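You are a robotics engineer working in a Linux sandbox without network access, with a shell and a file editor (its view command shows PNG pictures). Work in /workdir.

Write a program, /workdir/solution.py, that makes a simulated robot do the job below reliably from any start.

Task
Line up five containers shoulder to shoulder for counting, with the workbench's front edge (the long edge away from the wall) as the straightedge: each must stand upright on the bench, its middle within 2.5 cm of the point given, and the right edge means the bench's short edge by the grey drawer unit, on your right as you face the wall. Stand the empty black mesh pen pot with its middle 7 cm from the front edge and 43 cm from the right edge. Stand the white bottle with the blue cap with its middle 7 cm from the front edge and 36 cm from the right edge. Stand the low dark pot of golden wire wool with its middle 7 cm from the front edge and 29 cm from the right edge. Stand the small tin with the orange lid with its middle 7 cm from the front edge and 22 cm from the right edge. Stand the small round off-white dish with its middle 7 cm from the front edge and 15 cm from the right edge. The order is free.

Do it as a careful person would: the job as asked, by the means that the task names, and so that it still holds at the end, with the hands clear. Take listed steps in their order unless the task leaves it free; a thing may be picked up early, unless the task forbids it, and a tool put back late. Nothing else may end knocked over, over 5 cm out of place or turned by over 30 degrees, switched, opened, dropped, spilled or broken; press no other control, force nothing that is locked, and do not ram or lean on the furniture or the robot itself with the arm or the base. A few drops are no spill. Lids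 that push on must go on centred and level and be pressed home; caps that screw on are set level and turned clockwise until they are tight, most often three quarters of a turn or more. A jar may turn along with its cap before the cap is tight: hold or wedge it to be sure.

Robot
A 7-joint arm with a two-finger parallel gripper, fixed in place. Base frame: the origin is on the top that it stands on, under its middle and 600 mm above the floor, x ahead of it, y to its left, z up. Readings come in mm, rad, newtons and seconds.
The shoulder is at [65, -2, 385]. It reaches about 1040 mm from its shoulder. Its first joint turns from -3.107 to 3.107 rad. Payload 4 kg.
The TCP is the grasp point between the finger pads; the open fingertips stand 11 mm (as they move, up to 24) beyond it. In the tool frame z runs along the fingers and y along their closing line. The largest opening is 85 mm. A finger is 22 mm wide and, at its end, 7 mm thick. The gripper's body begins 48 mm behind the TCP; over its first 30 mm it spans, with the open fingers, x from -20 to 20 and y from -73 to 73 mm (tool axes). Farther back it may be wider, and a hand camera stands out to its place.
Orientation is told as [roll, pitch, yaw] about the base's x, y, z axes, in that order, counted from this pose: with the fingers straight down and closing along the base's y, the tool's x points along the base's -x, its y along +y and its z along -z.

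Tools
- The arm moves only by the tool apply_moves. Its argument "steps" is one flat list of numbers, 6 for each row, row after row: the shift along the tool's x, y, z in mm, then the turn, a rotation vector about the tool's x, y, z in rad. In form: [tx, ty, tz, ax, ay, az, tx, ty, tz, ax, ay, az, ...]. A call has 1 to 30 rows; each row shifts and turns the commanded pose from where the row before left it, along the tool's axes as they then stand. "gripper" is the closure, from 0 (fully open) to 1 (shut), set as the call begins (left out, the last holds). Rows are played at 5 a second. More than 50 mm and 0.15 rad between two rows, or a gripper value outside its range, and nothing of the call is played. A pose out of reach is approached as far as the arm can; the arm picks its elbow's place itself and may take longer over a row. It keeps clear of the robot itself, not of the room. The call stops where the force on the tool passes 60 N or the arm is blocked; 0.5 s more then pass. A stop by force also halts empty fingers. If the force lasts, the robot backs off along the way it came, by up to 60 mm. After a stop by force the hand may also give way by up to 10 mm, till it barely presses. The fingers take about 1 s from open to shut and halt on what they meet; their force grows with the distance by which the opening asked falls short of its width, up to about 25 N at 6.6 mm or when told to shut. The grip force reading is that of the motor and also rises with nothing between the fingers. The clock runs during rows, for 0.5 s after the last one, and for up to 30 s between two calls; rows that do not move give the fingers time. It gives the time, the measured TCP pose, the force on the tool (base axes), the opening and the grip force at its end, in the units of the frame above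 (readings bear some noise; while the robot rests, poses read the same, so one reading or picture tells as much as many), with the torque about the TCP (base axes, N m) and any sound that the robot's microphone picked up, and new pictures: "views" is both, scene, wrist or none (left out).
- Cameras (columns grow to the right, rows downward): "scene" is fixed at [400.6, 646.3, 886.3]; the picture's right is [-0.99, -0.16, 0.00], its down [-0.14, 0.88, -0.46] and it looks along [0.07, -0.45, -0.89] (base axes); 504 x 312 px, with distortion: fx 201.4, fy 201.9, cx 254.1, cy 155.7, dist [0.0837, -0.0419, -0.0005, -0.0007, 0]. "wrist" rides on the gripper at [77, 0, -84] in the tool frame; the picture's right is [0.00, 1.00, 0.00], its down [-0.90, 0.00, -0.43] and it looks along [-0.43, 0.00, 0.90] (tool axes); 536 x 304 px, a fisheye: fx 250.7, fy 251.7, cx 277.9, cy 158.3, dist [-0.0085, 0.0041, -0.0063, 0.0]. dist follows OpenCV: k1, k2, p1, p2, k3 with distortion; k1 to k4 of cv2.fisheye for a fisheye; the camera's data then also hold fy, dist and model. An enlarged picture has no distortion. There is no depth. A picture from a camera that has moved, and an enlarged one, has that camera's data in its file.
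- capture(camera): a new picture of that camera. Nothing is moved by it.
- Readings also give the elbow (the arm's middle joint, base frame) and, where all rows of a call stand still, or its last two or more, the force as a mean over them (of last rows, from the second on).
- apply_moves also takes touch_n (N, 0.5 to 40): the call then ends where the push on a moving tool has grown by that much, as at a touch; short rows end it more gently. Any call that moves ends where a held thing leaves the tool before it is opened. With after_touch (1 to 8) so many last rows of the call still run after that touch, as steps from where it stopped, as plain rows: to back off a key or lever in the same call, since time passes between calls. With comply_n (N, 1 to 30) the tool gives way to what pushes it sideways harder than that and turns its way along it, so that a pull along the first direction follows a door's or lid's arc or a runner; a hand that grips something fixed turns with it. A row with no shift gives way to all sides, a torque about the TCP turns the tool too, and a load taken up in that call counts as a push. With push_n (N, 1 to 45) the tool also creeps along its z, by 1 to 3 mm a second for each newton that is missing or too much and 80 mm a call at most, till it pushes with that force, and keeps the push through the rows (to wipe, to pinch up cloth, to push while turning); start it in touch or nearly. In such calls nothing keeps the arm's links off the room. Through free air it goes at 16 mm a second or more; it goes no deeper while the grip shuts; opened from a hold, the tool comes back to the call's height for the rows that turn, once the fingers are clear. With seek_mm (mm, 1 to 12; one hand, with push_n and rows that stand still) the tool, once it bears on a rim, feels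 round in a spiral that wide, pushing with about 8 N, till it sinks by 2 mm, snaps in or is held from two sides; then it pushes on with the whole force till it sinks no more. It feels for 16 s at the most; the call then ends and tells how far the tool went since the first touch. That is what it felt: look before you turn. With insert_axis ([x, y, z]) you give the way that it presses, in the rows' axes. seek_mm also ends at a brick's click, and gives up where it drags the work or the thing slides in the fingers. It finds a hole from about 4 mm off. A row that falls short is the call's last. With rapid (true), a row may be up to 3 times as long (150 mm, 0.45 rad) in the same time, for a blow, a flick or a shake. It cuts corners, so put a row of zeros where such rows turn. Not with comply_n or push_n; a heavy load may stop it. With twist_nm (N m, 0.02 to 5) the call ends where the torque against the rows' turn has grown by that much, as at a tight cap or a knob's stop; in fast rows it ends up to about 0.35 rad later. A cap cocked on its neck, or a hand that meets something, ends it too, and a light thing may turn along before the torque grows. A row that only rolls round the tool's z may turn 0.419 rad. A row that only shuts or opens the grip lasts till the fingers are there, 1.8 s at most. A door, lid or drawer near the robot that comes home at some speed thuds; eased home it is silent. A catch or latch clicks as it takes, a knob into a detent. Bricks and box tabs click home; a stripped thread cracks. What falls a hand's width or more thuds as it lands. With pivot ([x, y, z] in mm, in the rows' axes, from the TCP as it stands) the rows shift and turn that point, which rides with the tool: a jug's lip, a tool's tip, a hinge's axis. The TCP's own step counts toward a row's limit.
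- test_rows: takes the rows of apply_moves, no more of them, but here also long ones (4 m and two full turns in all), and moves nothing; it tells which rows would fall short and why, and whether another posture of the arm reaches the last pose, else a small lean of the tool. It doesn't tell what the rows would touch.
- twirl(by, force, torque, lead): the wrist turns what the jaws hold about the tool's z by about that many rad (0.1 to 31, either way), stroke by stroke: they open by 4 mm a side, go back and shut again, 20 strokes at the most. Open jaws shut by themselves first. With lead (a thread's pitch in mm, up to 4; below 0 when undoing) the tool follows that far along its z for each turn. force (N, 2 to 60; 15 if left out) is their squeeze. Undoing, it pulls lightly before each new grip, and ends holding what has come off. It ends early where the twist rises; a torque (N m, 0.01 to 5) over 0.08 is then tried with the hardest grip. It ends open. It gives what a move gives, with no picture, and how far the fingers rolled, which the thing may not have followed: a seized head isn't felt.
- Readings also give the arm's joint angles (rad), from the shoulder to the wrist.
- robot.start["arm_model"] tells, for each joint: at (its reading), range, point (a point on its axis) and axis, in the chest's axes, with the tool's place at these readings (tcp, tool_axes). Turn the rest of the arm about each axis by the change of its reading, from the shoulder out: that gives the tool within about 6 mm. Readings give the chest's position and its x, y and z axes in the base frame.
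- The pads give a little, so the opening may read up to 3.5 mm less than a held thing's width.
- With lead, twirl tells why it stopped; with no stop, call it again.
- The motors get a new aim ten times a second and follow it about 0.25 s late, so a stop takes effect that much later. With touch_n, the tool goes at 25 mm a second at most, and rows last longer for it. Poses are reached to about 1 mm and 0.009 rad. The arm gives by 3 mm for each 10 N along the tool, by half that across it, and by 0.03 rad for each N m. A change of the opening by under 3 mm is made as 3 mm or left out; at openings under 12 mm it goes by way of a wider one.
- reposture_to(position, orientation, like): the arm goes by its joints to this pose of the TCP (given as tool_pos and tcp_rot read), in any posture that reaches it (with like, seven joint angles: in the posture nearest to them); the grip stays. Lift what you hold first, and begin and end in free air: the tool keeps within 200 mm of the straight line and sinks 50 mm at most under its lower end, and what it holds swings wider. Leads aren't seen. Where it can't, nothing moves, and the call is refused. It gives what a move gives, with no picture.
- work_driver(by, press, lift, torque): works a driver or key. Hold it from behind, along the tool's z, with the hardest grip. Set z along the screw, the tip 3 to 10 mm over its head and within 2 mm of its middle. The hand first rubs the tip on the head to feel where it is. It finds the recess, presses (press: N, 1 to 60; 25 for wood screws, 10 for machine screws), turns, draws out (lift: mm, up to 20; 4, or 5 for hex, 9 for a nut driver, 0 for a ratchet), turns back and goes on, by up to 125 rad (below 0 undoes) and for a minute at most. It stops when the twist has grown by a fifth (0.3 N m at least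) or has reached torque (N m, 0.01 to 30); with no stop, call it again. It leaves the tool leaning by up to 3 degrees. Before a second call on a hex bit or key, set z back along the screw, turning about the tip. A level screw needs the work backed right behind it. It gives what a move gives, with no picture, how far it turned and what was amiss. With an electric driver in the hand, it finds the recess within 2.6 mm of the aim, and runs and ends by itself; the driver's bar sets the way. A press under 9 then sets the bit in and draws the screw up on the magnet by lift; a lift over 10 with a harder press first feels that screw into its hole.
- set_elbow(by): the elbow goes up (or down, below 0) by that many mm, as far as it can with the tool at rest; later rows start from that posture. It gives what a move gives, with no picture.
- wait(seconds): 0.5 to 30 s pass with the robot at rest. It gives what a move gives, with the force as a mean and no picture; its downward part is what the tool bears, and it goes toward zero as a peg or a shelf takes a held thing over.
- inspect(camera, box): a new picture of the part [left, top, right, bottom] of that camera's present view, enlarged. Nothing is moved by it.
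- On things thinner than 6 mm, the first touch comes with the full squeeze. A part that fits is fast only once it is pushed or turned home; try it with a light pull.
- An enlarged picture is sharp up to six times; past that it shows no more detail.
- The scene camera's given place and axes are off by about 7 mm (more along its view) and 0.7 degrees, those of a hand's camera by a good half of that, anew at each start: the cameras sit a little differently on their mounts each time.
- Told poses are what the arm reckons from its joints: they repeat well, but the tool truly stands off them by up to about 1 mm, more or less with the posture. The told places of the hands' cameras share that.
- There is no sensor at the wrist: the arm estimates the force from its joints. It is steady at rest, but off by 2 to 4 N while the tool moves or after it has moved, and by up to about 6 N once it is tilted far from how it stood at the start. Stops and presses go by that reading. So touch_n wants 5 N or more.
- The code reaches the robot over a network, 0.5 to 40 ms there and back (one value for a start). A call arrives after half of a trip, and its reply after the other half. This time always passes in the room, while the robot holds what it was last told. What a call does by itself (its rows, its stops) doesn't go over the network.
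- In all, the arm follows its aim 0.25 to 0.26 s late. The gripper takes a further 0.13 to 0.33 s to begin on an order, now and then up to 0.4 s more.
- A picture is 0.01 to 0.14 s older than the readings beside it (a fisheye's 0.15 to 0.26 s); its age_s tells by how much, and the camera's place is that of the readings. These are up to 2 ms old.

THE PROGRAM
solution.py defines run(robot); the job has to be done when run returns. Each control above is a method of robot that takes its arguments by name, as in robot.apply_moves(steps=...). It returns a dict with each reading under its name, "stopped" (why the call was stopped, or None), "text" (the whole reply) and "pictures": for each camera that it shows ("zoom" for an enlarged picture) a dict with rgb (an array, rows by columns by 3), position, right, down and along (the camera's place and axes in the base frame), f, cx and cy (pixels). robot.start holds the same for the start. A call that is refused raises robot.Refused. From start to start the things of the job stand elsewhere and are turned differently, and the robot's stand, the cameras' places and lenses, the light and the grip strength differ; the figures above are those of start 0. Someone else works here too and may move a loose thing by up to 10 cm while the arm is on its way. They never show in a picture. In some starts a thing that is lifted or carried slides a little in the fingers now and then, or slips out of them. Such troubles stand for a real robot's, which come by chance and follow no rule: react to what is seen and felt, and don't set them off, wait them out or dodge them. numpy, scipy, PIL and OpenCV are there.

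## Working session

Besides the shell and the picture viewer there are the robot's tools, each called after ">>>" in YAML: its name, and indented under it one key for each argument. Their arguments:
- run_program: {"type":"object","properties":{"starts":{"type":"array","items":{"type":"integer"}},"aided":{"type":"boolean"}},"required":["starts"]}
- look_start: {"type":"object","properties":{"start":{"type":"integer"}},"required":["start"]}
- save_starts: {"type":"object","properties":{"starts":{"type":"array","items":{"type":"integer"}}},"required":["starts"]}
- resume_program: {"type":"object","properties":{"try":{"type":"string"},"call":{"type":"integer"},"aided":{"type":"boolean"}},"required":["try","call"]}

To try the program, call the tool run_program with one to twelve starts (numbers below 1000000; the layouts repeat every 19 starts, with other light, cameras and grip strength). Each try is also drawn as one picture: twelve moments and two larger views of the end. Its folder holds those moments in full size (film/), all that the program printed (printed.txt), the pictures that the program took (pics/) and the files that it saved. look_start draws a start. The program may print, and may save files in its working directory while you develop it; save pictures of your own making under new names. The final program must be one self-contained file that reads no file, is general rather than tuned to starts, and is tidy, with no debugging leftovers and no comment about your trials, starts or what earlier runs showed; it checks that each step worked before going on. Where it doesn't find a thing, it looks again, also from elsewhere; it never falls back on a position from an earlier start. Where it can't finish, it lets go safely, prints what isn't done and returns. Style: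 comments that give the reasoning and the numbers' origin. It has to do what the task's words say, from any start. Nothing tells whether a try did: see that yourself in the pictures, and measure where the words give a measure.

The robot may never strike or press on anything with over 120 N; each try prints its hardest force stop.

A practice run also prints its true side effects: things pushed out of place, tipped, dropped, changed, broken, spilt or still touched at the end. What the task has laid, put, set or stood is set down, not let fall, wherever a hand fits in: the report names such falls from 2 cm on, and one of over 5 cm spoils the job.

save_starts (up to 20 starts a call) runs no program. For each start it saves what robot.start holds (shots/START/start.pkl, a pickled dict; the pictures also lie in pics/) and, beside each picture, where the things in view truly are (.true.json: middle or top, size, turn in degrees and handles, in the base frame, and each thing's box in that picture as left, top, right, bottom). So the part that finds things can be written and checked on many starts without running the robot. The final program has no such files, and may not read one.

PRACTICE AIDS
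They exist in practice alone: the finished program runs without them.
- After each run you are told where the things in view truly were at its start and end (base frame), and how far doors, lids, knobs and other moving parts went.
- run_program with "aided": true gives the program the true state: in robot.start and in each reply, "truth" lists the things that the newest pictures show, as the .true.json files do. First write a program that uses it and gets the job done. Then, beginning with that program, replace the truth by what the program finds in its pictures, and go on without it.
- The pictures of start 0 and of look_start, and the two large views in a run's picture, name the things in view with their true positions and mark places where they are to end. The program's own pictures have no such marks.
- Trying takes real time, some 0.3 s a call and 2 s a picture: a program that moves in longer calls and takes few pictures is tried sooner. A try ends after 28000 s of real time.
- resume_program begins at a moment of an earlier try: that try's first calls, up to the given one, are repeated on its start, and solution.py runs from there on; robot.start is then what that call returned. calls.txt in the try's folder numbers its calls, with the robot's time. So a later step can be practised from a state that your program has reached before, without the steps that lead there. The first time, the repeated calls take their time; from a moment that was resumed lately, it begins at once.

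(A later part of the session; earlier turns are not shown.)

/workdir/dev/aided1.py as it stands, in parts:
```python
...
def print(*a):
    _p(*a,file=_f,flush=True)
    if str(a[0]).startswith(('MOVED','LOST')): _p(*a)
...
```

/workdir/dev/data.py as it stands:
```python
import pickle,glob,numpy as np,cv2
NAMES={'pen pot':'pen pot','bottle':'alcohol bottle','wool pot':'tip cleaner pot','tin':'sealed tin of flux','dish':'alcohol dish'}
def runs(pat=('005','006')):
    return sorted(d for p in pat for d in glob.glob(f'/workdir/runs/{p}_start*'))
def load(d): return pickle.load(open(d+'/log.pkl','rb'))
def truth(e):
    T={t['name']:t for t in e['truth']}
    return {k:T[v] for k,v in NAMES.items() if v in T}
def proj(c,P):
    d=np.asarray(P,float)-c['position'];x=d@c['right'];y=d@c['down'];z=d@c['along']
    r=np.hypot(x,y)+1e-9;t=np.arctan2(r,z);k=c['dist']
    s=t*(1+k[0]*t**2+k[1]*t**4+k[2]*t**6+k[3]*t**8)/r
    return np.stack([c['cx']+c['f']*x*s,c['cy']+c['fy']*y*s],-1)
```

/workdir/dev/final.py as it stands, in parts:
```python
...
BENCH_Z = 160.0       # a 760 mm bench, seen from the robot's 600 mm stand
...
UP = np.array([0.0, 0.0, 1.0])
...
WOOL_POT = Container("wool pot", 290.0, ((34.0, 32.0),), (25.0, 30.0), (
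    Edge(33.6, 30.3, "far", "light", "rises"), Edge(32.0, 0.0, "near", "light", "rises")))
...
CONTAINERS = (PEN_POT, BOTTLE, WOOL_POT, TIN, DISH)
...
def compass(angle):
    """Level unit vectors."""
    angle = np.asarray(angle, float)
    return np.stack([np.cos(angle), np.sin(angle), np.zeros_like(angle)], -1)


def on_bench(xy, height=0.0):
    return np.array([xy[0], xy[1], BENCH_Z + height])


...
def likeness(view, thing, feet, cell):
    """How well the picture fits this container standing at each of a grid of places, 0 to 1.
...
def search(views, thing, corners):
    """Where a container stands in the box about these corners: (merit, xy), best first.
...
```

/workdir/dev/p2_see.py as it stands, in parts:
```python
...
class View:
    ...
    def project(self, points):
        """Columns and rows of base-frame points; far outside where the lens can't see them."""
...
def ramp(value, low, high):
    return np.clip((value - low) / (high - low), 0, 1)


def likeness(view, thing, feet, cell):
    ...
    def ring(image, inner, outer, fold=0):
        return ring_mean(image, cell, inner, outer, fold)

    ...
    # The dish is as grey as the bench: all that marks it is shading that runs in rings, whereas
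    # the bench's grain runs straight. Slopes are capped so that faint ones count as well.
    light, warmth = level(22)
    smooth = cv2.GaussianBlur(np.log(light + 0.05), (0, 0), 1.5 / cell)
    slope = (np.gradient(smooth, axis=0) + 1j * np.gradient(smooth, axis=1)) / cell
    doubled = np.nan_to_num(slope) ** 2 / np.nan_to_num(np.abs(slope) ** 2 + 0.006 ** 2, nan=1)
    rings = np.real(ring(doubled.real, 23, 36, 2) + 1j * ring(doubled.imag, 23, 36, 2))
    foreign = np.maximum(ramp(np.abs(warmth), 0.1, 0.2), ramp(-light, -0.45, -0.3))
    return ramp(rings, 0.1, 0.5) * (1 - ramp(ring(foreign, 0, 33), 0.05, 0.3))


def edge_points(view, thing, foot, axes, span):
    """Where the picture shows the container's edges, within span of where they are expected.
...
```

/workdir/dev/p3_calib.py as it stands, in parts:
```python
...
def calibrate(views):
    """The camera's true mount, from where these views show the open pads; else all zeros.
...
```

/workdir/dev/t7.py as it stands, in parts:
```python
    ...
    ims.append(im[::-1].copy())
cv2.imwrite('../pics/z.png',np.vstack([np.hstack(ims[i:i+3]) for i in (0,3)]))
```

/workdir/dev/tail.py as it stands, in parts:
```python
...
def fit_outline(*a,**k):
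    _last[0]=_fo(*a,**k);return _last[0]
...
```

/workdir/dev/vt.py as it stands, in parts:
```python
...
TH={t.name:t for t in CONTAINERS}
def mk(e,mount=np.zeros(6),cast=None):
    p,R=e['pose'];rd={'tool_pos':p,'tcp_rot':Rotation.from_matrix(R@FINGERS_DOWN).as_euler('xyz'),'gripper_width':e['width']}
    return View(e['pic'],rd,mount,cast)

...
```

```bash
cd /workdir; cat dev/p7_plan.py; cat dev/mont.py; ls runs/008_start0; grep -v 'TRUTH MOVED' runs/008_start0/dbg.txt | cut -c1-220 | head -90
```

```text
# ---------------------------------------------------------------------------- planning

HOVER = 150.0     # at this height of the TCP the fingers clear the tallest container
OVERHEAD = 260.0  # a change of posture may sink by 50 mm, and the fan is 172 mm high
# A container is carried as low as the way allows, so that it comes to no harm if it slips:
# over bare bench, else over low things, and only as the last resort over the other containers.
LIFTS = (18.0, 36.0, 125.0)
LEAST_GAP = 2.5   # the errors of camera and arm together come to about 2 mm


def hand_points(opening):
    """Points all over the hand and wrist, in the tool frame; the sizes come from side views."""
    boxes = finger_boxes(opening) + [
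        np.array([(62, -16, -115), (96, 16, -80)]),    # the camera
        np.array([(30, -12, -125), (62, 12, -100)]),   # its stalk
        np.array([(-56, -20, -120), (-33, 20, -82)]),  # the block on the other side
        np.array([(35, -50, -172), (75, 50, -140)])]   # the bulge on the wrist
    points = []
    for low, high in boxes:
        spacing = 11 if high[2] > -45 else 18
        grid = np.stack(np.meshgrid(*(np.linspace(a, b, int(np.ceil((b - a) / spacing)) + 1)
                                      for a, b in zip(low, high))), -1).reshape(-1, 3)
        points.append(grid[((grid == low) | (grid == high)).any(axis=1)])
    around = compass(np.linspace(0, 2 * np.pi, 12, endpoint=False))
    points += [(39 if z > -150 else 46) * around + z * UP for z in range(-85, -360, -30)]
    return np.concatenate(points).astype(np.float32)


def hand_gap(room, thing, poses, opening, xy=None):
    """The least gap round the hand at these poses, with the container in it or standing at xy."""
    local = hand_points(opening)
    axes = tool_axes(poses[..., 3], poses[..., 4])
    points = (poses[..., None, :3] + local @ np.swapaxes(axes, -1, -2)).astype(np.float32)
    gaps = room.clearance(points, thing)
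    # The fingertips are meant to come close to the bench and to the container.
    tips = local[:, 2] > -30
    gaps = np.minimum(gaps, (points[..., 2] - BENCH_Z) * np.where(tips, 4, 1))
    if xy is not None:
        own = distance_to(thing, xy, points[..., ~tips, :])  # well known: a little air will do
        gaps[..., ~tips] = np.minimum(gaps[..., ~tips], 3 * own - 2 * LEAST_GAP)
    return gaps.min(-1)


@dataclass
class Stance:
    """How the hand comes to a standing container, and leaves it."""
    grip: np.ndarray  # the pose with the container between the pads
    back: np.ndarray  # the shift from there that takes the fingers clear of it
    opening: float
    merit: float

    @property
    def entry(self):
        return self.grip + self.back

    @property
    def hover(self):
        return at_height(self.entry, max(HOVER, self.entry[2] - BENCH_Z))


def at_height(poses, height):
    poses = np.array(poses, float)
    poses[..., 2] = BENCH_Z + height
    return poses


def stances(room, thing, xy):
    """The best stance at a place for each (grip height, lean) that has one."""
    height, lean, swing, way = (a.ravel() for a in np.meshgrid(
        thing.grips, np.radians(np.arange(0, 79, 6)), np.radians(np.arange(-84, 85, 12)),
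        [0, 1, 2]))
    heading = bearing(xy) + swing
    grip = np.c_[np.tile(xy, (len(height), 1)), BENCH_Z + height, heading, lean]
    # The hand comes along its fingers, nearly level or straight down. The pads reach 20 mm from
    # the TCP, and are clear once they are 10 mm above the container or before it.
    slant = np.choose(way, [lean, 1.4, 0.0])
    length = np.minimum((thing.height - height + 30) / np.cos(slant),
                        (thing.radius + 30) / (np.sin(slant) + 1e-6))
    back = np.c_[-length[:, None] * tool_axes(heading, slant)[..., 2], np.zeros((len(grip), 2))]
    path = grip[:, None] + np.linspace(0, 1, 4)[:, None] * back[:, None]
    reach = np.minimum(reach_margin(path).min(axis=1), reach_margin(at_height(grip + back, HOVER)))
    # Room to spare counts most. After that, a hand that points away from the base and leans by
    # about 35 degrees keeps the wrist's joints mid-range and has the container in good view.
    liking = (0.1 * np.minimum(reach, 30) - 3 * np.abs(lean - 0.6) - 2 * np.abs(swing)
              - 0.15 * (height - thing.grips[0]) - 0.7 * way)
    best, chosen = {}, np.flatnonzero(reach > 0)
    for opening, dislike in ((OPEN, 0.0), (min(2 * thing.radius + 12, OPEN), 1.5)):
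        gaps = hand_gap(room, thing, path[chosen], opening, xy).min(axis=1)
        for i, gap in zip(chosen, gaps):
            key, merit = (height[i], lean[i]), min(gap, 15) + liking[i] - dislike
            if gap >= LEAST_GAP and (key not in best or merit > best[key].merit):
                best[key] = Stance(grip[i], back[i], opening, merit)
    return best


def find_route(room, thing, start, end, lift):
    """Poses that carry the container from one grip pose to another in straight legs, or None."""
    bench = room.bench

    def gaps_at(poses):
        return np.minimum.reduce([hand_gap(room, thing, poses, 2 * thing.radius),
                                  room.room_for(thing, poses[..., :2], lift),
                                  reach_margin(poses) + 10])

    # Stops keep the container wholly over the bench. The hand swings evenly on the way.
    stops = bench.xy(np.mgrid[45:900:40, 45:800:40].reshape(2, -1).T)
    stops = np.r_[[start[:2], end[:2]], stops]
    away = np.linalg.norm(stops[:, None] - stops[:2], axis=-1)
    swings = wrap(np.array([start[3], end[3]]) - bearing(stops[:2]))
    swing = swings[0] + (swings[1] - swings[0]) * away[:, 0] / (away.sum(axis=1) + 1e-6)
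    poses = np.c_[stops, np.full(len(stops), start[2] + lift), bearing(stops) + swing,
                  np.full(len(stops), start[4])]
    gaps = gaps_at(poses)
    end_gaps, poses = gaps[:2], poses[(gaps > 8) | (np.arange(len(stops)) < 2)]

    def needed(xy):
        """8 mm of air, but near the ends no more than there is at them."""
        distance = np.linalg.norm(xy[..., None, :] - stops[:2], axis=-1)
        return np.clip(np.min(end_gaps - 3 + 0.1 * distance, axis=-1), 0.5, 8)

    # Legs are priced on a coarse map: by their length, and more where they pass close by or
    # over something. Only the legs of the cheapest way are then checked with the whole hand.
    cells = bench.xy(np.moveaxis(np.mgrid[0:MAP_SIZE[0]:10, 0:MAP_SIZE[1]:10], 0, -1))
    toll = 1 + 2 * ramp(-room.room_for(thing, cells), -25, 0)
    toll[room.room_for(thing, cells, lift) < 0.5] = 1e3
    shares = np.linspace(0.02, 0.98, 25)
    uv = bench.uv(poses[:, :2]) / 10
    legs = uv[:, None, None] + shares[:, None] * (uv[None] - uv[:, None])[:, :, None]
    costs = 60 + 10 * np.linalg.norm(uv[None] - uv[:, None], axis=-1) * ndimage.map_coordinates(
        toll, np.moveaxis(legs, -1, 0), order=0, mode="nearest").mean(-1)
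    for _ in range(40):
        total, before = dijkstra(costs, indices=0, return_predecessors=True)
        if total[1] > 1e5:
            break
        way = [1]
        while way[0] != 0:
            way.insert(0, before[way[0]])
        blocked = False
        for i, j in zip(way, way[1:]):
            count = int(np.linalg.norm(poses[j] - poses[i]) / 5) + 8
            leg = np.linspace(poses[i], poses[j], count)
            if np.any(gaps_at(leg) < needed(leg[:, :2])):
                costs[i, j], blocked = 1e9, True
        if not blocked:
            return poses[way]
    return None


@dataclass
class Plan:
    thing: Container
    take: Stance
    put: Stance
    route: np.ndarray


def plan_move(room, thing, goal, lifts):
    """A plan to take the container to the goal, or None.

    It stays upright only if the hand leans the same way at both ends.
    """
    if room.room_for(thing, goal) < 1:
        return None
    takes, puts = stances(room, thing, room.places[thing]), stances(room, thing, goal)
    keys = sorted(takes.keys() & puts.keys(), key=lambda key: -takes[key].merit - puts[key].merit)
    for lift in lifts:
        for key in keys[:4]:
            route = find_route(room, thing, takes[key].grip, puts[key].grip, lift)
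            if route is not None:
                return Plan(thing, takes[key], puts[key], route)
    return None


import sys,pickle,cv2,numpy as np
log=pickle.load(open(sys.argv[1]+'/log.pkl','rb'))
tags=sys.argv[2].split(',');n=int(sys.argv[3]) if len(sys.argv)>3 else 3
ims=[]
for e in log:
    if e['tag'] in tags:
        im=e['pic']['rgb'][...,::-1].copy();cv2.putText(im,e['tag'],(5,15),0,0.5,(0,0,255),1);ims.append(im)
while len(ims)%n: ims.append(ims[0]*0)
cv2.imwrite('/workdir/pics/z.png',np.vstack([np.hstack(ims[i:i+n]) for i in range(0,len(ims),n)]))
calls.txt
dbg.txt
film
film.png
log.pkl
pics
printed.txt
solution.py
survey [ 2.3 -2.7  0.2] [251.4 622. ] 0.1 {'pen pot': array([0.5, 0.9]), 'bottle': array([-0.4,  1.8]), 'wool pot': array([-0.5,  2.3]), 'tin': array([0. , 1.1]), 'dish': array([1.5, 0.8])}
PLAN #17 t=24 pen pot lean 36 h 88 | sw 0 back 29/40 op 85 m 17.9 | sw 0 back 29/40 op 85 m 17.9 | lift 18 [[496, 233], [525, 205], [430, 70]]
   close [0.  0.6] rel [24.7 14.5] 0.80 1.00
   close [-0.2  0.4] rel [18.3  9.9] 0.70 1.00
   close [0.4 0.5] rel [8.7 5.8] 0.62 0.94
   close [0.5 0.7] rel [0.4 0.1] 0.69 0.77
  take True 78.8 24.6
   held [  0.3   0.  -86.5] true [ -0.4   0.1 -89. ] tip 0.4/1 0.64 0.68 w 78.8 [ 0.5  0.9 -0.   1.1  0.   0.5 -0. ]
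   held [  0.7  -0.7 -86.8] true [ -0.7   0.3 -88.8] tip 0.7/0 0.68 0.68 w 78.8 [ 0.5  1.  -0.   0.9  0.   0.6 -0. ]
   held [  0.8  -0.4 -86.8] true [ -0.1   0.2 -88.6] tip 0.8/0 0.70 0.69 w 78.8 [ 0.6  1.  -0.   0.9  0.   0.6 -0. ]
   held [  0.4  -0.5 -86.5] true [  0.2   0.4 -89. ] tip 0.5/0 0.73 0.68 w 78.8 [ 0.7  1.  -0.1  0.9  0.1  0.6 -0. ]
   held [  0.5  -0.7 -86.2] true [ -0.2   0.6 -88.5] tip 0.6/0 0.72 0.68 w 78.8 [ 0.7  1.  -0.1  0.9  0.1  0.6 -0. ]
   stop# 42 58.1 stopped in row 10: the force on the tool changed by as much as was asked; the commanded pose now lies on the r [-0.7, -1.6, 3.4] z 88.4 w 78.8
  put depth 86.2 miss 1.2 [-0.6  1.2]
PLAN #46 t=63 bottle lean 48 h 60 | sw 0 back 53/48 op 85 m 17.3 | sw -36 back 53/48 op 85 m 16.0 | lift 18 [[134, 102], [359, 70]]
   close [-0.4  0.9] rel [27.8 44.2] 1.00 1.00
   close [-0.5  0.6] rel [20.  31.6] 0.92 1.00
   close [-0.2  0.8] rel [10.1 15.1] 0.75 1.00
   close [-0.5  0.1] rel [-0.2 -1. ] 1.00 1.00
  take True 45.2 25.1
   held [ -1.1  -0.2 -59. ] true [ -1.7   0.  -60.7] tip -0.0/1 1.00 1.00 w 45.2 [ 1.   0.6  0.   2.1  0.  -0.4 -0. ]
   held [ -3.    0.6 -59.1] true [ -2.7   0.3 -61. ] tip -0.0/1 1.00 1.00 w 44.9 [ 1.3  0.8  0.5  1.7 -0.4 -0.1 -0.1]
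   held [ -2.6   0.9 -58.8] true [ -1.6   0.5 -60.3] tip 0.0/0 1.00 1.00 w 44.9 [ 1.5  1.2  1.1  1.2 -0.6  0.5 -0.5]
   held [ -2.8   0.8 -58.7] true [ -1.6   0.6 -60.1] tip 0.0/0 1.00 1.00 w 44.9 [ 1.5  1.2  1.1  1.2 -0.6  0.5 -0.5]
   stop# 69 98.3 stopped in row 10: the force on the tool changed by as much as was asked; the commanded pose now lies on the r [2.3, -1.2, 2.7] z 60.19999999999999 w 44.9
  put depth 58.7 miss 1.7 [0.2 0.2]
PLAN #73 t=104 wool pot lean 36 h 25 | sw 0 back 27/37 op 85 m 17.9 | sw -12 back 27/37 op 85 m 17.5 | lift 18 [[399, 202], [285, 125], [290, 70]]
   close [-0.2  0.5] rel [21.4 14.8] 0.97 1.00
   close [-0.1  0.6] rel [15.8 10.9] 0.90 1.00
   close [0.3 0.3] rel [8.5 5.3] 0.88 1.00
   close [0.1 0.6] rel [-0.2  0.1] 0.89 0.76
  take True 67.5 24.4
   held [ -0.   -0.9 -26.4] true [ -0.5  -0.3 -24.8] tip 0.0/0 0.91 0.49 w 67.5 [ 0.6  0.8 -0.   1.5  0.   0.2 -0. ]
   held [  0.1  -0.6 -26.1] true [ -0.4   0.5 -25.1] tip -0.0/0 0.86 0.49 w 67.5 [ 0.8  0.8  0.1  1.6 -0.   0.2 -0.1]
   held [  0.5  -0.8 -26. ] true [ -0.6  -0.1 -24.6] tip 0.1/1 1.00 0.46 w 67.5 [ 1.   0.8  0.2  1.6 -0.   0.1 -0.2]
   held [  0.6  -1.  -26. ] true [  0.2   0.  -25.3] tip 0.1/0 1.00 0.46 w 67.5 [ 1.1  0.9  0.3  1.4 -0.1  0.2 -0.3]
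   held [  4.1  -0.4 -43.2] true [ -0.8   0.2 -25.4] tip 0.3/1 0.44 0.76 w 67.5 [ 1.1  0.9  0.3  1.4 -0.1  0.3 -0.3]
  put depth 43.2 miss 3.9 [-0.4  1.9]
PLAN #102 t=143 tin lean 36 h 28 | sw 0 back 29/40 op 85 m 17.9 | sw -36 back 29/40 op 85 m 16.7 | lift 18 [[580, 382], [565, 285], [205, 125], [220, 70]]
   close [ 0.1 -0. ] rel [27.3  8.2] 1.00 1.00
   close [-0.2  0.7] rel [19.3  5.7] 1.00 1.00
   close [ 0.1 -0.1] rel [10.1  3.3] 1.00 1.00
   close [0.  0.2] rel [-0.7  0.5] 1.00 0.83
  take True 53.4 24.8
   held [ -0.    0.4 -28.8] true [ -0.6   0.5 -29.5] tip 0.4/0 1.00 0.43 w 53.4 [ 0.3  1.   0.   1.1 -0.   0.4  0. ]
   held [  0.1   0.2 -28.9] true [ -0.8   0.8 -29.3] tip 0.4/0 1.00 0.44 w 53.4 [ 0.5  1.1  0.1  1.  -0.   0.5 -0.2]
   held [ -0.1   0.1 -28.7] true [  0.    0.5 -29. ] tip 0.4/0 1.00 0.44 w 53.4 [ 0.7  0.9  0.2  1.3 -0.   0.3 -0.3]
   held [ -0.1   0.3 -28.5] true [ -0.2   1.  -29.8] tip 0.4/0 1.00 0.43 w 53.4 [ 0.9  0.8  0.4  1.5 -0.   0.3 -0.4]
   held [  0.1   0.  -28.3] true [  0.    0.9 -29.6] tip 0.5/0 1.00 0.44 w 53.4 [ 1.2  0.8  0.5  1.6 -0.   0.2 -0.6]
   held [ -0.2  -0.1 -28.2] true [ -0.2  -0.2 -29.2] tip 0.4/0 1.00 0.43 w 53.4 [ 1.5  0.8  0.6  1.7 -0.1  0.3 -0.7]
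   held [  0.4   0.2 -28. ] true [  0.   0. -29.] tip 0.5/0 1.00 0.46 w 53.4 [ 1.5  0.9  0.7  1.5 -0.1  0.4 -0.8]
   held [  0.3   0.7 -28.5] true [  0.1   0.4 -29.7] tip 0.3/0 1.00 0.46 w 53.4 [ 1.5  0.9  0.7  1.5 -0.1  0.4 -0.8]
   stop# 133 186.7 stopped in row 11: the force on the tool changed by as much as was asked; the commanded pose now lies on the r [1.3, -0.4, 1.8] z 29.400000000000006 w 53.4
  put depth 28.5 miss 1.6 [0.3 1. ]
noplan ['dish']
  find_again pen pot [0.4 2.4]
check_row {'pen pot': 1.6, 'bottle': 1.7, 'wool pot': 3.9, 'tin': 1.6, 'dish': 615.8}
survey [ 2.3 -2.7  0.2] [251.4 622. ] 0.1 {'pen pot': array([-0.8,  3.8]), 'bottle': array([-1.2,  2.5]), 'wool pot': array([1.1, 6.2]), 'tin': array([-0.4,  1.7]), 'dish': array([0.3, 2.1])}
PLAN #159 t=223 dish lean 42 h 24 | sw 0 back 28/31 op 85 m 17.6 | sw -24 back 28/31 op 85 m 16.8 | lift 18 [[670, 400], [525, 245], [125, 125], [150, 70]]
   close [0.7 0.2] rel [27.   6.7] 1.00 1.00
   close [0.6 0.1] rel [18.7  5. ] 1.00 1.00
   close [0.4 0.3] rel [9.8 2.6] 1.00 1.00
   close [0.5 0. ] rel [-0.1  0.6] 0.96 0.79
  take True 64.7 24.2
   held [  0.4   0.4 -23.9] true [ -0.    0.5 -24.7] tip 0.0/0 1.00 0.40 w 64.7 [ 0.3  1.2  0.   0.8 -0.   0.5  0. ]
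   held [  0.5  -0.  -24.1] true [ -0.4   0.5 -24.1] tip 0.0/0 0.94 0.46 w 64.7 [ 0.4  1.1  0.1  1.  -0.   0.3 -0.1]
   held [  0.4  -0.4 -24. ] true [ -0.   -0.2 -23.9] tip -0.0/0 0.97 0.43 w 64.7 [ 0.6  1.   0.2  1.2 -0.   0.2 -0.2]
   held [  0.4   0.1 -23.9] true [ -0.3   0.5 -24.6] tip 0.0/1 0.94 0.43 w 64.7 [ 0.8  0.9  0.3  1.5 -0.   0.  -0.3]
   held [  4.2   1.9 -37.7] true [ -0.1   0.2 -24.7] tip -0.0/1 0.49 0.71 w 64.7 [ 1.   0.8  0.3  1.8 -0.1 -0.1 -0.3]
  ! carry it has slid too far in the fingers
   stop# 184 261.8 stopped in row 10: the force on the tool changed by as much as was asked; the commanded pose now lies on the r [0.4, -1.2, 2.3] z 24.099999999999994 w 64.7
  find_again dish [0.5 2.2]
PLAN #191 t=273 dish lean 36 h 24 | sw 0 back 23/31 op 85 m 17.9 | sw -24 back 23/31 op 85 m 17.1 | lift 18 [[325, 183], [125, 125], [150, 70]]
   close [0.3 1.1] rel [17.6 13.9] 1.00 1.00
   close [0.4 1. ] rel [12.3 10.1] 1.00 1.00
   close [0.2 1. ] rel [5.8 5.8] 1.00 1.00
   close [0.  1.2] rel [-0.2 -0.6] 0.96 0.79
  take True 65.1 24.7
   held [  3.1   0.  -34.9] true [  0.2   0.6 -23.9] tip 0.4/0 0.47 0.74 w 65.1 [ 0.7  0.8 -0.   1.7  0.   0.1 -0. ]
   held [  2.5   2.9 -40. ] true [  0.2   0.1 -23.6] tip -0.1/0 0.47 0.79 w 65.1 [ 1.   0.7  0.2  1.9 -0.1  0.  -0.1]
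  ! carry it has slid too far in the fingers
   stop# 210 301.0 stopped in row 15: the force on the tool changed by as much as was asked; the commanded pose now lies on the r [1.1, -0.2, 3.4] z 24.0 w 65.1
  find_again dish LOST
survey [ 2.3 -2.7  0.2] [251.4 622. ] 0.1 {'pen pot': array([1.2, 1.5]), 'bottle': array([0.3, 0.8]), 'wool pot': array([0.8, 1.8]), 'tin': array([0.4, 1.2]), 'dish': array([-0.3,  1.7])}
PLAN #235 t=338 dish lean 36 h 24 | sw 0 back 23/31 op 85 m 17.9 | sw -24 back 23/31 op 85 m 17.1 | lift 18 [[222, 156], [125, 125], [150, 70]]
   close [-0.5  1.6] rel [14.8 16.7] 1.00 1.00
   close [-0.8  1.5] rel [ 9.4 11.9] 1.00 1.00
   close [-0.6  1.2] rel [5.7 5.6] 1.00 1.00
   close [-0.3  1.3] rel [ 0.5 -0.6] 0.98 0.81
  take True 65.5 24.6
```

```bash
cd /workdir; grep -v 'TRUTH MOVED' runs/008_start0/dbg.txt | cut -c1-220 | tail -n +91; cat dev/vt.py; python - <<'E'
import pickle
log=pickle.load(open('runs/008_start0/log.pkl','rb'))
print([(i,e['tag'],e['n']) for i,e in enumerate(log)])
E
```

```text
   held [  0.4  -0.7 -25. ] true [ -0.1   0.2 -24.7] tip 0.1/0 0.89 0.51 w 65.5 [ 0.8  0.7  0.   1.9  0.  -0.  -0. ]
   held [  0.5  -0.8 -25.1] true [ -0.5   0.4 -25.3] tip 0.1/1 1.00 0.51 w 65.5 [ 1.4  0.7  0.4  2.  -0.2 -0.  -0.2]
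   held [ -0.   -0.4 -25.1] true [ -0.4   0.4 -25.3] tip -0.0/1 0.97 0.50 w 65.5 [ 1.5  0.8  0.6  1.7 -0.3  0.2 -0.3]
   held [  0.3  -0.8 -25.2] true [ -0.3   0.4 -25.2] tip 0.0/0 0.97 0.51 w 65.5 [ 1.5  0.8  0.6  1.7 -0.3  0.2 -0.3]
   stop# 258 374.3 stopped in row 10: the force on the tool changed by as much as was asked; the commanded pose now lies on the r [1.0, -0.3, 3.0] z 25.19999999999999 w 65.5
  put depth 25.2 miss 1.0 [0.1 1. ]
noplan []
  find_again pen pot [0.  2.4]
check_row {'pen pot': 1.7, 'bottle': 2.2, 'wool pot': 3.1, 'tin': 1.8, 'dish': 1.0}
cpu 34.34523948
import sys,time
import glob
for _f in sorted(glob.glob('/workdir/dev/p[0-9]_*.py')): exec(compile(open(_f).read(),_f,'exec'))
from data import runs,load,truth,NAMES,pickle
TH={t.name:t for t in CONTAINERS}
def mk(e,mount=np.zeros(6),cast=None):
    p,R=e['pose'];rd={'tool_pos':p,'tcp_rot':Rotation.from_matrix(R@FINGERS_DOWN).as_euler('xyz'),'gripper_width':e['width']}
    return View(e['pic'],rd,mount,cast)

np.set_printoptions(precision=2,suppress=True,linewidth=170)
def true_bench(T):
    b=[t for t in T if t['name']=='workbench'][0];yaw=np.radians(b['yaw']-180);B=Bench(np.zeros(2),yaw)
    return Bench(np.array(b['centre'][:2])-B.xy((850,500)),yaw)
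[(0, 'find_bench', 4), (1, 'survey', 7), (2, 'survey', 9), (3, 'survey', 11), (4, 'survey', 13), (5, 'survey', 15), (6, 'survey', 17), (7, 'as_planned', 22), (8, 'measure_close', 24), (9, 'measure_close', 26), (10, 'measure_close', 28), (11, 'measure_close', 30), (12, 'measure_held', 33), (13, 'measure_held', 35), (14, 'measure_held', 37), (15, 'measure_held', 39), (16, 'measure_held', 41), (17, 'put', 46), (18, 'as_planned', 51), (19, 'measure_close', 53), (20, 'measure_close', 55), (21, 'measure_close', 57), (22, 'measure_close', 59), (23, 'measure_held', 62), (24, 'measure_held', 64), (25, 'measure_held', 66), (26, 'measure_held', 68), (27, 'put', 73), (28, 'as_planned', 78), (29, 'measure_close', 80), (30, 'measure_close', 82), (31, 'measure_close', 84), (32, 'measure_close', 86), (33, 'measure_held', 89), (34, 'measure_held', 91), (35, 'measure_held', 93), (36, 'measure_held', 95), (37, 'measure_held', 97), (38, 'put', 102), (39, 'as_planned', 107), (40, 'measure_close', 109), (41, 'measure_close', 111), (42, 'measure_close', 113), (43, 'measure_close', 115), (44, 'measure_held', 118), (45, 'measure_held', 120), (46, 'measure_held', 122), (47, 'measure_held', 124), (48, 'measure_held', 126), (49, 'measure_held', 128), (50, 'measure_held', 130), (51, 'measure_held', 132), (52, 'put', 137), (53, 'check_row', 141), (54, 'find_again', 145), (55, 'survey', 149), (56, 'survey', 151), (57, 'survey', 153), (58, 'survey', 155), (59, 'survey', 157), (60, 'survey', 159), (61, 'as_planned', 164), (62, 'measure_close', 166), (63, 'measure_close', 168), (64, 'measure_close', 170), (65, 'measure_close', 172), (66, 'measure_held', 175), (67, 'measure_held', 177), (68, 'measure_held', 179), (69, 'measure_held', 181), (70, 'measure_held', 183), (71, 'find_again', 191), (72, 'as_planned',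 196), (73, 'measure_close', 198), (74, 'measure_close', 200), (75, 'measure_close', 202), (76, 'measure_close', 204), (77, 'measure_held', 207), (78, 'measure_held', 209), (79, 'find_again', 217), (80, 'find_again', 221), (81, 'survey', 225), (82, 'survey', 227), (83, 'survey', 229), (84, 'survey', 231), (85, 'survey', 233), (86, 'survey', 235), (87, 'as_planned', 240), (88, 'measure_close', 242), (89, 'measure_close', 244), (90, 'measure_close', 246), (91, 'measure_close', 248), (92, 'measure_held', 251), (93, 'measure_held', 253), (94, 'measure_held', 255), (95, 'measure_held', 257), (96, 'put', 262), (97, 'check_row', 266), (98, 'find_again', 270)]
```

```bash
cd /workdir; cat > dev/mi.py <<'E'
import sys,pickle,cv2,numpy as np
log=pickle.load(open(sys.argv[1]+'/log.pkl','rb'))
idx=[int(x) for x in sys.argv[2].split(',')];n=int(sys.argv[3]) if len(sys.argv)>3 else 3
ims=[]
for i in idx:
    e=log[i];im=e['pic']['rgb'][...,::-1].copy();cv2.putText(im,f"{i} {e['tag']}",(5,15),0,0.5,(0,0,255),1);ims.append(im)
while len(ims)%n: ims.append(ims[0]*0)
cv2.imwrite('/workdir/pics/z.png',np.vstack([np.hstack(ims[i:i+n]) for i in range(0,len(ims),n)]))
E
python dev/mi.py runs/008_start0 36,37,69,70,77,78,79,80,97 3
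```

```text
(no output)
```

View /workdir/pics/z.png

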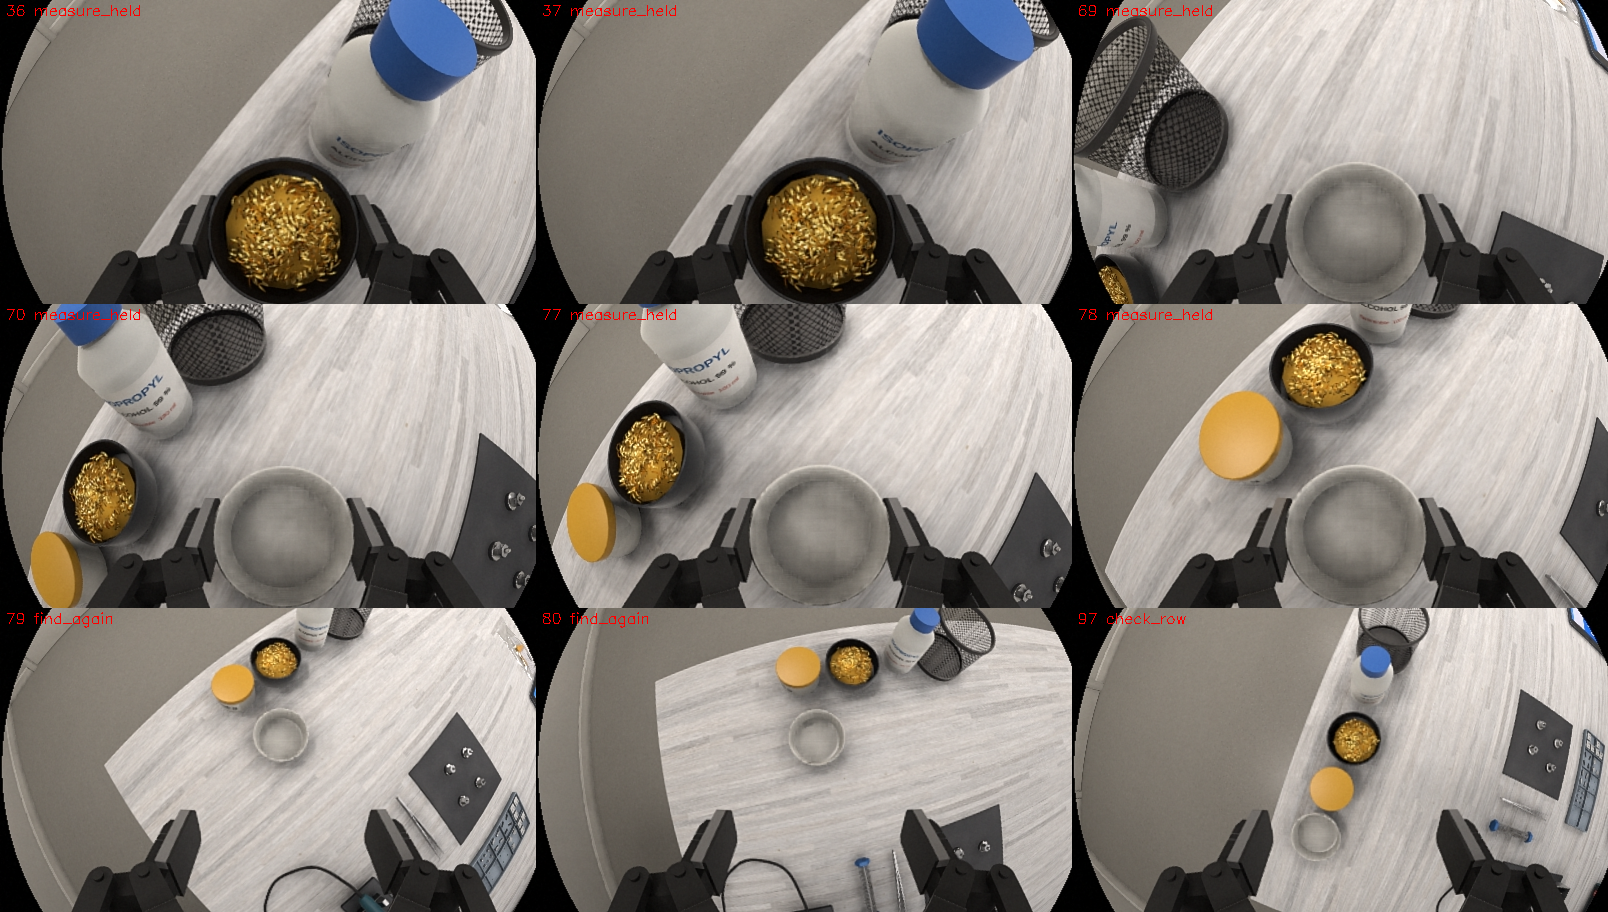

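```bash
cd /workdir/dev; cat > t11.py <<'E'
from vt import *
log=pickle.load(open('../runs/008_start0/log.pkl','rb'))
cast=mk(log[0]).cast
N={'pen pot':'pen pot','bottle':'alcohol bottle','wool pot':'tip cleaner pot','tin':'sealed tin of flux','dish':'alcohol dish'}
for i in (71,79,80,97,98):
    e=log[i];v=mk(e,e['mount'],cast)
    for th in CONTAINERS:
        t=[t for t in e['truth'] if t['name']==N[th.name]][0];xy=np.array(t['centre'][:2],float)
        cell=2.0
        x,y=np.meshgrid(*(np.arange(a-60,a+60,cell) for a in xy),indexing='ij');feet=np.stack([x,y,np.full_like(x,BENCH_Z)],-1)
        s=likeness(v,th,feet,cell)
        f=fit_outline(v,th,on_bench(xy),8.)
        print(i,th.name,'like',np.nanmax(s[27:34,27:34]) if np.isfinite(s[27:34,27:34]).any() else None,'fit',f.foot[:2]-xy,round(f.support,2),round(f.visible,2),[(round(m,2),p-xy) for m,p in search([v],th,[xy-130,xy+130])])
E
python t11.py
```

```text
71 pen pot like None fit [2.88 4.76] 0.49 0.33 []
71 bottle like 1.0 fit [0.61 2.43] 1.0 0.89 [(np.float64(1.0), array([0.61, 2.43]))]
71 wool pot like 1.0 fit [-0.09  2.92] 0.64 1.0 [(np.float64(0.64), array([-0.09,  2.92]))]
71 tin like 0.9785014 fit [-0.25  2.12] 1.0 1.0 [(np.float64(0.98), array([-0.25,  2.12]))]
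71 dish like 1.0 fit [0.48 2.18] 1.0 1.0 [(np.float64(1.0), array([0.48, 2.18])), (np.float64(0.21), array([ 166.44, -142.08])), (np.float64(0.07), array([  3.88, 180.64]))]
79 pen pot like None fit [3.65 3.89] 0.76 0.15 []
79 bottle like None fit [0. 0.] 0.0 0.0 []
79 wool pot like 0.9991262 fit [-0.25  2.79] 0.76 1.0 [(np.float64(0.76), array([-0.25,  2.79]))]
79 tin like 1.0 fit [0.05 1.95] 1.0 1.0 [(np.float64(1.0), array([0.05, 1.96]))]
79 dish like 1.0 fit [-0.18  2.32] 0.97 1.0 [(np.float64(0.97), array([-0.18,  2.32])), (np.float64(0.37), array([163.96, 109.75])), (np.float64(0.35), array([-102.5 , -163.96]))]
80 pen pot like 0.82019645 fit [0.89 2.77] 0.8 0.7 [(np.float64(0.64), array([0.89, 2.77]))]
80 bottle like 1.0 fit [-0.08  1.86] 1.0 0.69 [(np.float64(1.0), array([-0.08,  1.86]))]
80 wool pot like 0.9993945 fit [-1.44  2.3 ] 0.64 1.0 [(np.float64(0.62), array([-1.43,  2.33]))]
80 tin like 0.98815125 fit [-1.13  1.67] 1.0 1.0 [(np.float64(0.99), array([-1.13,  1.67]))]
80 dish like 1.0 fit [-1.42  2.43] 1.0 1.0 [(np.float64(0.35), array([-102.47, -162.51])), (np.float64(0.32), array([  1.05, -15.58])), (np.float64(0.25), array([  27.22, -162.76]))]
97 pen pot like 0.26244903 fit [2.95 1.51] 0.89 0.53 [(np.float64(0.23), array([2.95, 1.51]))]
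97 bottle like 1.0 fit [0.77 0.6 ] 1.0 1.0 [(np.float64(1.0), array([0.76, 0.6 ]))]
97 wool pot like 0.99879044 fit [0.45 1.82] 1.0 1.0 [(np.float64(0.99), array([0.45, 1.82]))]
97 tin like 0.99947655 fit [0.93 1.46] 1.0 1.0 [(np.float64(1.0), array([0.93, 1.46]))]
97 dish like 1.0 fit [0.63 1.45] 1.0 1.0 [(np.float64(1.0), array([0.63, 1.46]))]
98 pen pot like 1.0 fit [0.01 2.42] 0.91 1.0 [(np.float64(0.89), array([0.01, 2.42]))]
98 bottle like 1.0 fit [-1.02  1.34] 1.0 1.0 [(np.float64(1.0), array([-1.02,  1.34]))]
98 wool pot like 0.76175785 fit [-4.44  4.67] 0.69 0.44 [(np.float64(0.35), array([ 8.03, -8.87]))]
98 tin like None fit [0. 0.] 0.0 0.0 []
98 dish like None fit [0. 0.] 0.0 0.0 []
```

```bash
cd /workdir/dev; cat data.py; python - <<'E'
import pickle,glob,collections
for d in sorted(glob.glob('../runs/00[5678]*')):
    try: log=pickle.load(open(d+'/log.pkl','rb'))
    except Exception as e: print(d,e);continue
    print(d,len(log),dict(collections.Counter(e['tag'].rstrip('0123456789_') for e in log)), log[0].keys() if d.endswith('t0') else '')
E
nproc
```

```text
import pickle,glob,numpy as np,cv2
NAMES={'pen pot':'pen pot','bottle':'alcohol bottle','wool pot':'tip cleaner pot','tin':'sealed tin of flux','dish':'alcohol dish'}
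def runs(pat=('005','006')):
    return sorted(d for p in pat for d in glob.glob(f'/workdir/runs/{p}_start*'))
def load(d): return pickle.load(open(d+'/log.pkl','rb'))
def truth(e):
    T={t['name']:t for t in e['truth']}
    return {k:T[v] for k,v in NAMES.items() if v in T}
def proj(c,P):
    d=np.asarray(P,float)-c['position'];x=d@c['right'];y=d@c['down'];z=d@c['along']
    r=np.hypot(x,y)+1e-9;t=np.arctan2(r,z);k=c['dist']
    s=t*(1+k[0]*t**2+k[1]*t**4+k[2]*t**6+k[3]*t**8)/r
    return np.stack([c['cx']+c['f']*x*s,c['cy']+c['fy']*y*s],-1)
../runs/005_start0 52 {'start': 1, 'survey': 5, 'over': 5, 'look': 5, 'at': 5, 'gripped': 5, 'lifted': 5, 'carried': 5, 'touch': 5, 'released': 5, 'placed': 5, 'final': 1} dict_keys(['tag', 'name', 'pic', 'truth', 'pose', 'width'])
../runs/005_start4 52 {'start': 1, 'survey': 5, 'over': 5, 'look': 5, 'at': 5, 'gripped': 5, 'lifted': 5, 'carried': 5, 'touch': 5, 'released': 5, 'placed': 5, 'final': 1} 
../runs/006_start1 50 {'start': 1, 'survey': 5, 'over': 5, 'look': 5, 'at': 5, 'gripped': 5, 'lifted': 5, 'carried': 5, 'lost': 1, 'touch': 4, 'released': 4, 'placed': 4, 'final': 1} 
../runs/006_start10 52 {'start': 1, 'survey': 5, 'over': 5, 'look': 5, 'at': 5, 'gripped': 5, 'lifted': 5, 'carried': 5, 'touch': 5, 'released': 5, 'placed': 5, 'final': 1} 
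../runs/006_start11 48 {'start': 1, 'survey': 5, 'over': 5, 'look': 5, 'at': 5, 'gripped': 5, 'lifted': 5, 'carried': 5, 'touch': 3, 'released': 3, 'placed': 3, 'lost': 2, 'final': 1} 
../runs/006_start13 52 {'start': 1, 'survey': 5, 'over': 5, 'look': 5, 'at': 5, 'gripped': 5, 'lifted': 5, 'carried': 5, 'touch': 5, 'released': 5, 'placed': 5, 'final': 1} 
../runs/006_start14 52 {'start': 1, 'survey': 5, 'over': 5, 'look': 5, 'at': 5, 'gripped': 5, 'lifted': 5, 'carried': 5, 'touch': 5, 'released': 5, 'placed': 5, 'final': 1} 
../runs/006_start15 52 {'start': 1, 'survey': 5, 'over': 5, 'look': 5, 'at': 5, 'gripped': 5, 'lifted': 5, 'carried': 5, 'touch': 5, 'released': 5, 'placed': 5, 'final': 1} 
../runs/006_start17 52 {'start': 1, 'survey': 5, 'over': 5, 'look': 5, 'at': 5, 'gripped': 5, 'lifted': 5, 'carried': 5, 'touch': 5, 'released': 5, 'placed': 5, 'final': 1} 
../runs/006_start18 50 {'start': 1, 'survey': 5, 'over': 5, 'look': 5, 'at': 5, 'gripped': 5, 'lifted': 5, 'carried': 5, 'touch': 4, 'released': 4, 'placed': 4, 'lost': 1, 'final': 1} 
../runs/006_start2 52 {'start': 1, 'survey': 5, 'over': 5, 'look': 5, 'at': 5, 'gripped': 5, 'lifted': 5, 'carried': 5, 'touch': 5, 'released': 5, 'placed': 5, 'final': 1} 
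../runs/006_start3 52 {'start': 1, 'survey': 5, 'over': 5, 'look': 5, 'at': 5, 'gripped': 5, 'lifted': 5, 'carried': 5, 'touch': 5, 'released': 5, 'placed': 5, 'final': 1} 
../runs/006_start6 52 {'start': 1, 'survey': 5, 'over': 5, 'look': 5, 'at': 5, 'gripped': 5, 'lifted': 5, 'carried': 5, 'touch': 5, 'released': 5, 'placed': 5, 'final': 1} 
../runs/006_start7 50 {'start': 1, 'survey': 5, 'over': 5, 'look': 5, 'at': 5, 'gripped': 5, 'lifted': 5, 'carried': 5, 'touch': 4, 'released': 4, 'placed': 4, 'lost': 1, 'final': 1} 
../runs/007_start12 7 {'survey': 7} 
../runs/007_start16 7 {'survey': 7} 
../runs/007_start5 7 {'survey': 7} 
../runs/007_start7 7 {'survey': 7} 
../runs/007_start8 7 {'survey': 7} 
../runs/007_start9 7 {'survey': 7} 
../runs/008_start0 99 {'find_bench': 1, 'survey': 18, 'as_planned': 7, 'measure_close': 28, 'measure_held': 33, 'put': 5, 'check_row': 2, 'find_again': 5} dict_keys(['tag', 'name', 'pic', 'truth', 'pose', 'width', 'mount', 'n'])
2
```

```bash
cd /workdir/dev; cat > t12.py <<'E'
# single view peak offsets
from vt import *
import collections
res=collections.defaultdict(list)
for d in runs(('005','006','007','008')):
    log=load(d)
    sv=[e for e in log if e['tag'].startswith('survey')][:7]
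    cast=mk(sv[0]).cast
    vs=[mk(e,cast=cast) for e in sv if e['width']>83]
    mount=calibrate(vs)
    for i,e in enumerate(log):
        if not e['tag'].startswith(('survey','look','placed','as_planned','put','find_again','over')): continue
        v=mk(e,mount,cast)
        for n,t in truth(e).items():
            if t.get('tilt',0)>5 or abs(t['foot_top_z'][0]-160)>2: continue
            th=TH[n];xy=np.array(t['centre'][:2],float)
            ray=on_bench(xy,th.height)-v.origin
            if -ray[2]/np.hypot(*ray[:2])<0.8 or np.linalg.norm(ray)>450: continue
            f=fit_outline(v,th,on_bench(xy),5.)
            if f.visible<0.85 or f.support<0.55: continue
            s=search([v],th,[xy-40+np.random.rand(2)*2,xy+40])
            m,p=s[0] if s else (0,xy+99)
            res[n].append((m,np.linalg.norm(p-f.foot[:2]),d[-11:],i,f.support))
for n,r in res.items():
    bad=[x for x in r if x[0]<0.55 or x[1]>3]
    print(n,len(r),'bad',len(bad),[(round(float(x[0]),2),round(float(x[1]),1),x[2],x[3],round(float(x[4]),2)) for x in bad[:14]])
E
time python t12.py
```

```text
dish 107 bad 6 [(0.2, 15.5, '/006_start3', 16, 0.89), (0.29, 7.8, '/006_start7', 33, 1.0), (0.37, 28.1, '/006_start7', 34, 1.0), (0.26, 22.2, '/007_start5', 2, 1.0), (0.32, 27.7, '/008_start0', 59, 0.92), (0.33, 18.2, '/008_start0', 80, 1.0)]
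pen pot 96 bad 2 [(0.4, 0.0, '/008_start0', 27, 0.83), (0.0, 137.0, '/008_start0', 38, 0.83)]
bottle 120 bad 0 []
wool pot 109 bad 1 [(0.55, 0.0, '006_start13', 32, 0.57)]
tin 121 bad 0 []
real	0m30.535s
user	0m28.662s
sys	0m2.058s
```

```bash
cd /workdir/dev; python - <<'E'
s=open('p2_see.py').read()
s=s.replace("""    return ramp(rings, 0.1, 0.5) * (1 - ramp(ring(foreign, 0, 33), 0.05, 0.3))""","""    return np.tanh(4 * ramp(rings, 0.1, 1.1)) * (1 - ramp(ring(foreign, 0, 33), 0.05, 0.3))""")
open('p2_see.py','w').write(s)
E
time python t12.py
cat > t13.py <<'E'
# true vs false (likeness, support) in single views with 130 window
from vt import *
import collections
rec=[]
_fo=fit_outline
for d in runs(('005','006','007','008')):
    log=load(d)
    sv=[e for e in log if e['tag'].startswith('survey')][:7]
    cast=mk(sv[0]).cast
    vs=[mk(e,cast=cast) for e in sv if e['width']>83]
    mount=calibrate(vs)
    for i,e in enumerate(log):
        if not e['tag'].startswith(('survey','look','placed','as_planned','put','find_again','over','check_row')): continue
        v=mk(e,mount,cast)
        for n,t in truth(e).items():
            if t.get('tilt',0)>5 or abs(t['foot_top_z'][0]-160)>2: continue
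            th=TH[n];xy=np.array(t['centre'][:2],float)
            for m,p in search([v],th,[xy-130,xy+130]):
                f=fit_outline(v,th,on_bench(p),3.)
                ray=on_bench(p,th.height)-v.origin
                rec.append((n,m,np.linalg.norm(p-xy),f.support,f.visible,np.linalg.norm(ray),-ray[2]/np.hypot(*ray[:2]),d[-11:],i))
pickle.dump(rec,open('rec13.pkl','wb'))
E
time python t13.py
```

```text
dish 107 bad 0 []
pen pot 96 bad 2 [(0.4, 0.0, '/008_start0', 27, 0.83), (0.0, 137.0, '/008_start0', 38, 0.83)]
bottle 120 bad 0 []
wool pot 109 bad 0 []
tin 121 bad 0 []
real	0m31.131s
user	0m29.240s
sys	0m2.053s

real	1m13.393s
user	1m10.229s
sys	0m3.307s
```

```bash
cd /workdir/dev; python - <<'E'
import pickle,numpy as np
rec=pickle.load(open('rec13.pkl','rb'))
for n in ('pen pot','bottle','wool pot','tin','dish'):
    r=[x for x in rec if x[0]==n]
    tr=[x for x in r if x[2]<12];fa=[x for x in r if x[2]>=12]
    good=[x for x in tr if x[4]>0.7 and x[6]>0.7 and x[5]<500]
    print(n,len(tr),len(fa),'true merit pct',np.percentile([x[1] for x in good],[0,2,5,10,50]).round(2),'support',np.percentile([x[3] for x in good],[0,2,5,10,50]).round(2))
    for x in sorted(fa,key=lambda x:-x[1])[:7]:
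        if x[1]>0.3: print('    false',[round(float(y),2) if not isinstance(y,str) else y for y in x[1:]])
E
```

```text
pen pot 196 19 true merit pct [0.4  0.6  0.69 0.73 0.9 ] support [0.62 0.72 0.78 0.83 0.92]
    false [0.9, 14.54, 0.91, 1.0, 556.34, 0.92, '/005_start4', 2.0]
    false [0.84, 15.07, 0.9, 1.0, 538.26, 0.98, '006_start15', 2.0]
    false [0.78, 14.28, 0.93, 1.0, 434.34, 0.52, '006_start13', 6.0]
    false [0.63, 12.65, 0.89, 1.0, 580.08, 0.85, '006_start18', 2.0]
bottle 173 21 true merit pct [0.68 0.77 0.93 0.95 1.  ] support [0.68 0.8  0.94 0.95 1.  ]
wool pot 214 9 true merit pct [0.41 0.47 0.56 0.61 0.94] support [0.45 0.51 0.56 0.61 0.94]
tin 217 13 true merit pct [0.55 0.61 0.75 0.85 1.  ] support [0.56 0.62 0.76 0.85 1.  ]
    false [1.0, 18.07, 1.0, 1.0, 651.48, 0.9, '006_start15', 2.0]
    false [0.93, 15.23, 1.0, 1.0, 688.78, 0.82, '/005_start4', 2.0]
dish 190 677 true merit pct [0.45 0.67 0.72 0.76 0.95] support [0.46 0.7  0.75 0.78 0.99]
    false [0.72, 13.71, 0.76, 1.0, 561.76, 1.31, '/006_start1', 2.0]
    false [0.61, 14.43, 0.64, 1.0, 602.67, 1.12, '006_start18', 2.0]
    false [0.6, 12.06, 0.64, 1.0, 583.89, 1.21, '/005_start4', 2.0]
    false [0.58, 37.0, 0.61, 0.71, 733.73, 0.63, '006_start18', 5.0]
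    false [0.57, 34.51, 0.61, 1.0, 646.81, 0.76, '006_start17', 5.0]
    false [0.55, 44.33, 0.58, 1.0, 761.08, 0.71, '/006_start7', 2.0]
    false [0.55, 36.04, 0.59, 0.68, 536.7, 0.62, '006_start18', 24.0]
```

```bash
cd /workdir/dev; sed -i 's/np.tanh(4 \* ramp(rings, 0.1, 1.1))/np.tanh(3 * ramp(rings, 0.1, 1.1))/' p2_see.py; cat > t14.py <<'E'
from vt import *
rec=pickle.load(open('rec13.pkl','rb'))
r=sorted([x for x in rec if x[0]=='wool pot' and x[2]<12 and x[4]>0.7 and x[6]>0.7 and x[5]<500],key=lambda x:x[3])[:12]
ims=[]
for x in r:
    d=[q for q in runs(('005','006','007','008')) if q.endswith(x[7].lstrip('/'))][0];log=load(d);e=log[x[8]]
    sv=[e for e in log if e['tag'].startswith('survey')][:7];cast=mk(sv[0]).cast
    v=mk(e,calibrate([mk(e,cast=cast) for e in sv if e['width']>83]),cast);th=WOOL_POT
    xy=np.array(truth(e)['wool pot']['centre'][:2],float);f=fit_outline(v,th,on_bench(xy),8.)
    rays,circ,vis,tot=edge_points(v,th,f.foot,np.eye(3),5.)
    c=np.array(v.project(f.foot+15*UP));S=6
    im=cv2.getRectSubPix(e['pic']['rgb'][...,::-1].copy(),(80,80),(float(round(c[0]))+.5,float(round(c[1]))+.5));im=cv2.resize(im,None,fx=S,fy=S,interpolation=cv2.INTER_CUBIC)
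    o=np.round(c)-39
    def P(p): return tuple(((np.array(v.project(p))-o+.5)*S).astype(int).tolist())
    for ray in rays: cv2.circle(im,P(v.origin+ray),2,(0,0,255),-1)
    for ed in th.edges:
        for p in f.foot+ed.height*UP+ed.radius*compass(np.linspace(0,6.28,60)): cv2.circle(im,P(p),1,(0,255,0),-1)
    cv2.putText(im,f'{f.support:.2f} {x[5]:.0f} {x[6]:.1f}',(5,20),0,.6,(255,0,0),2);ims.append(cv2.resize(im,(360,360),interpolation=cv2.INTER_AREA))
cv2.imwrite('../pics/z.png',np.vstack([np.hstack(ims[i:i+4]) for i in range(0,12,4)]))
E
python t14.py
```

```text
(no output)
```

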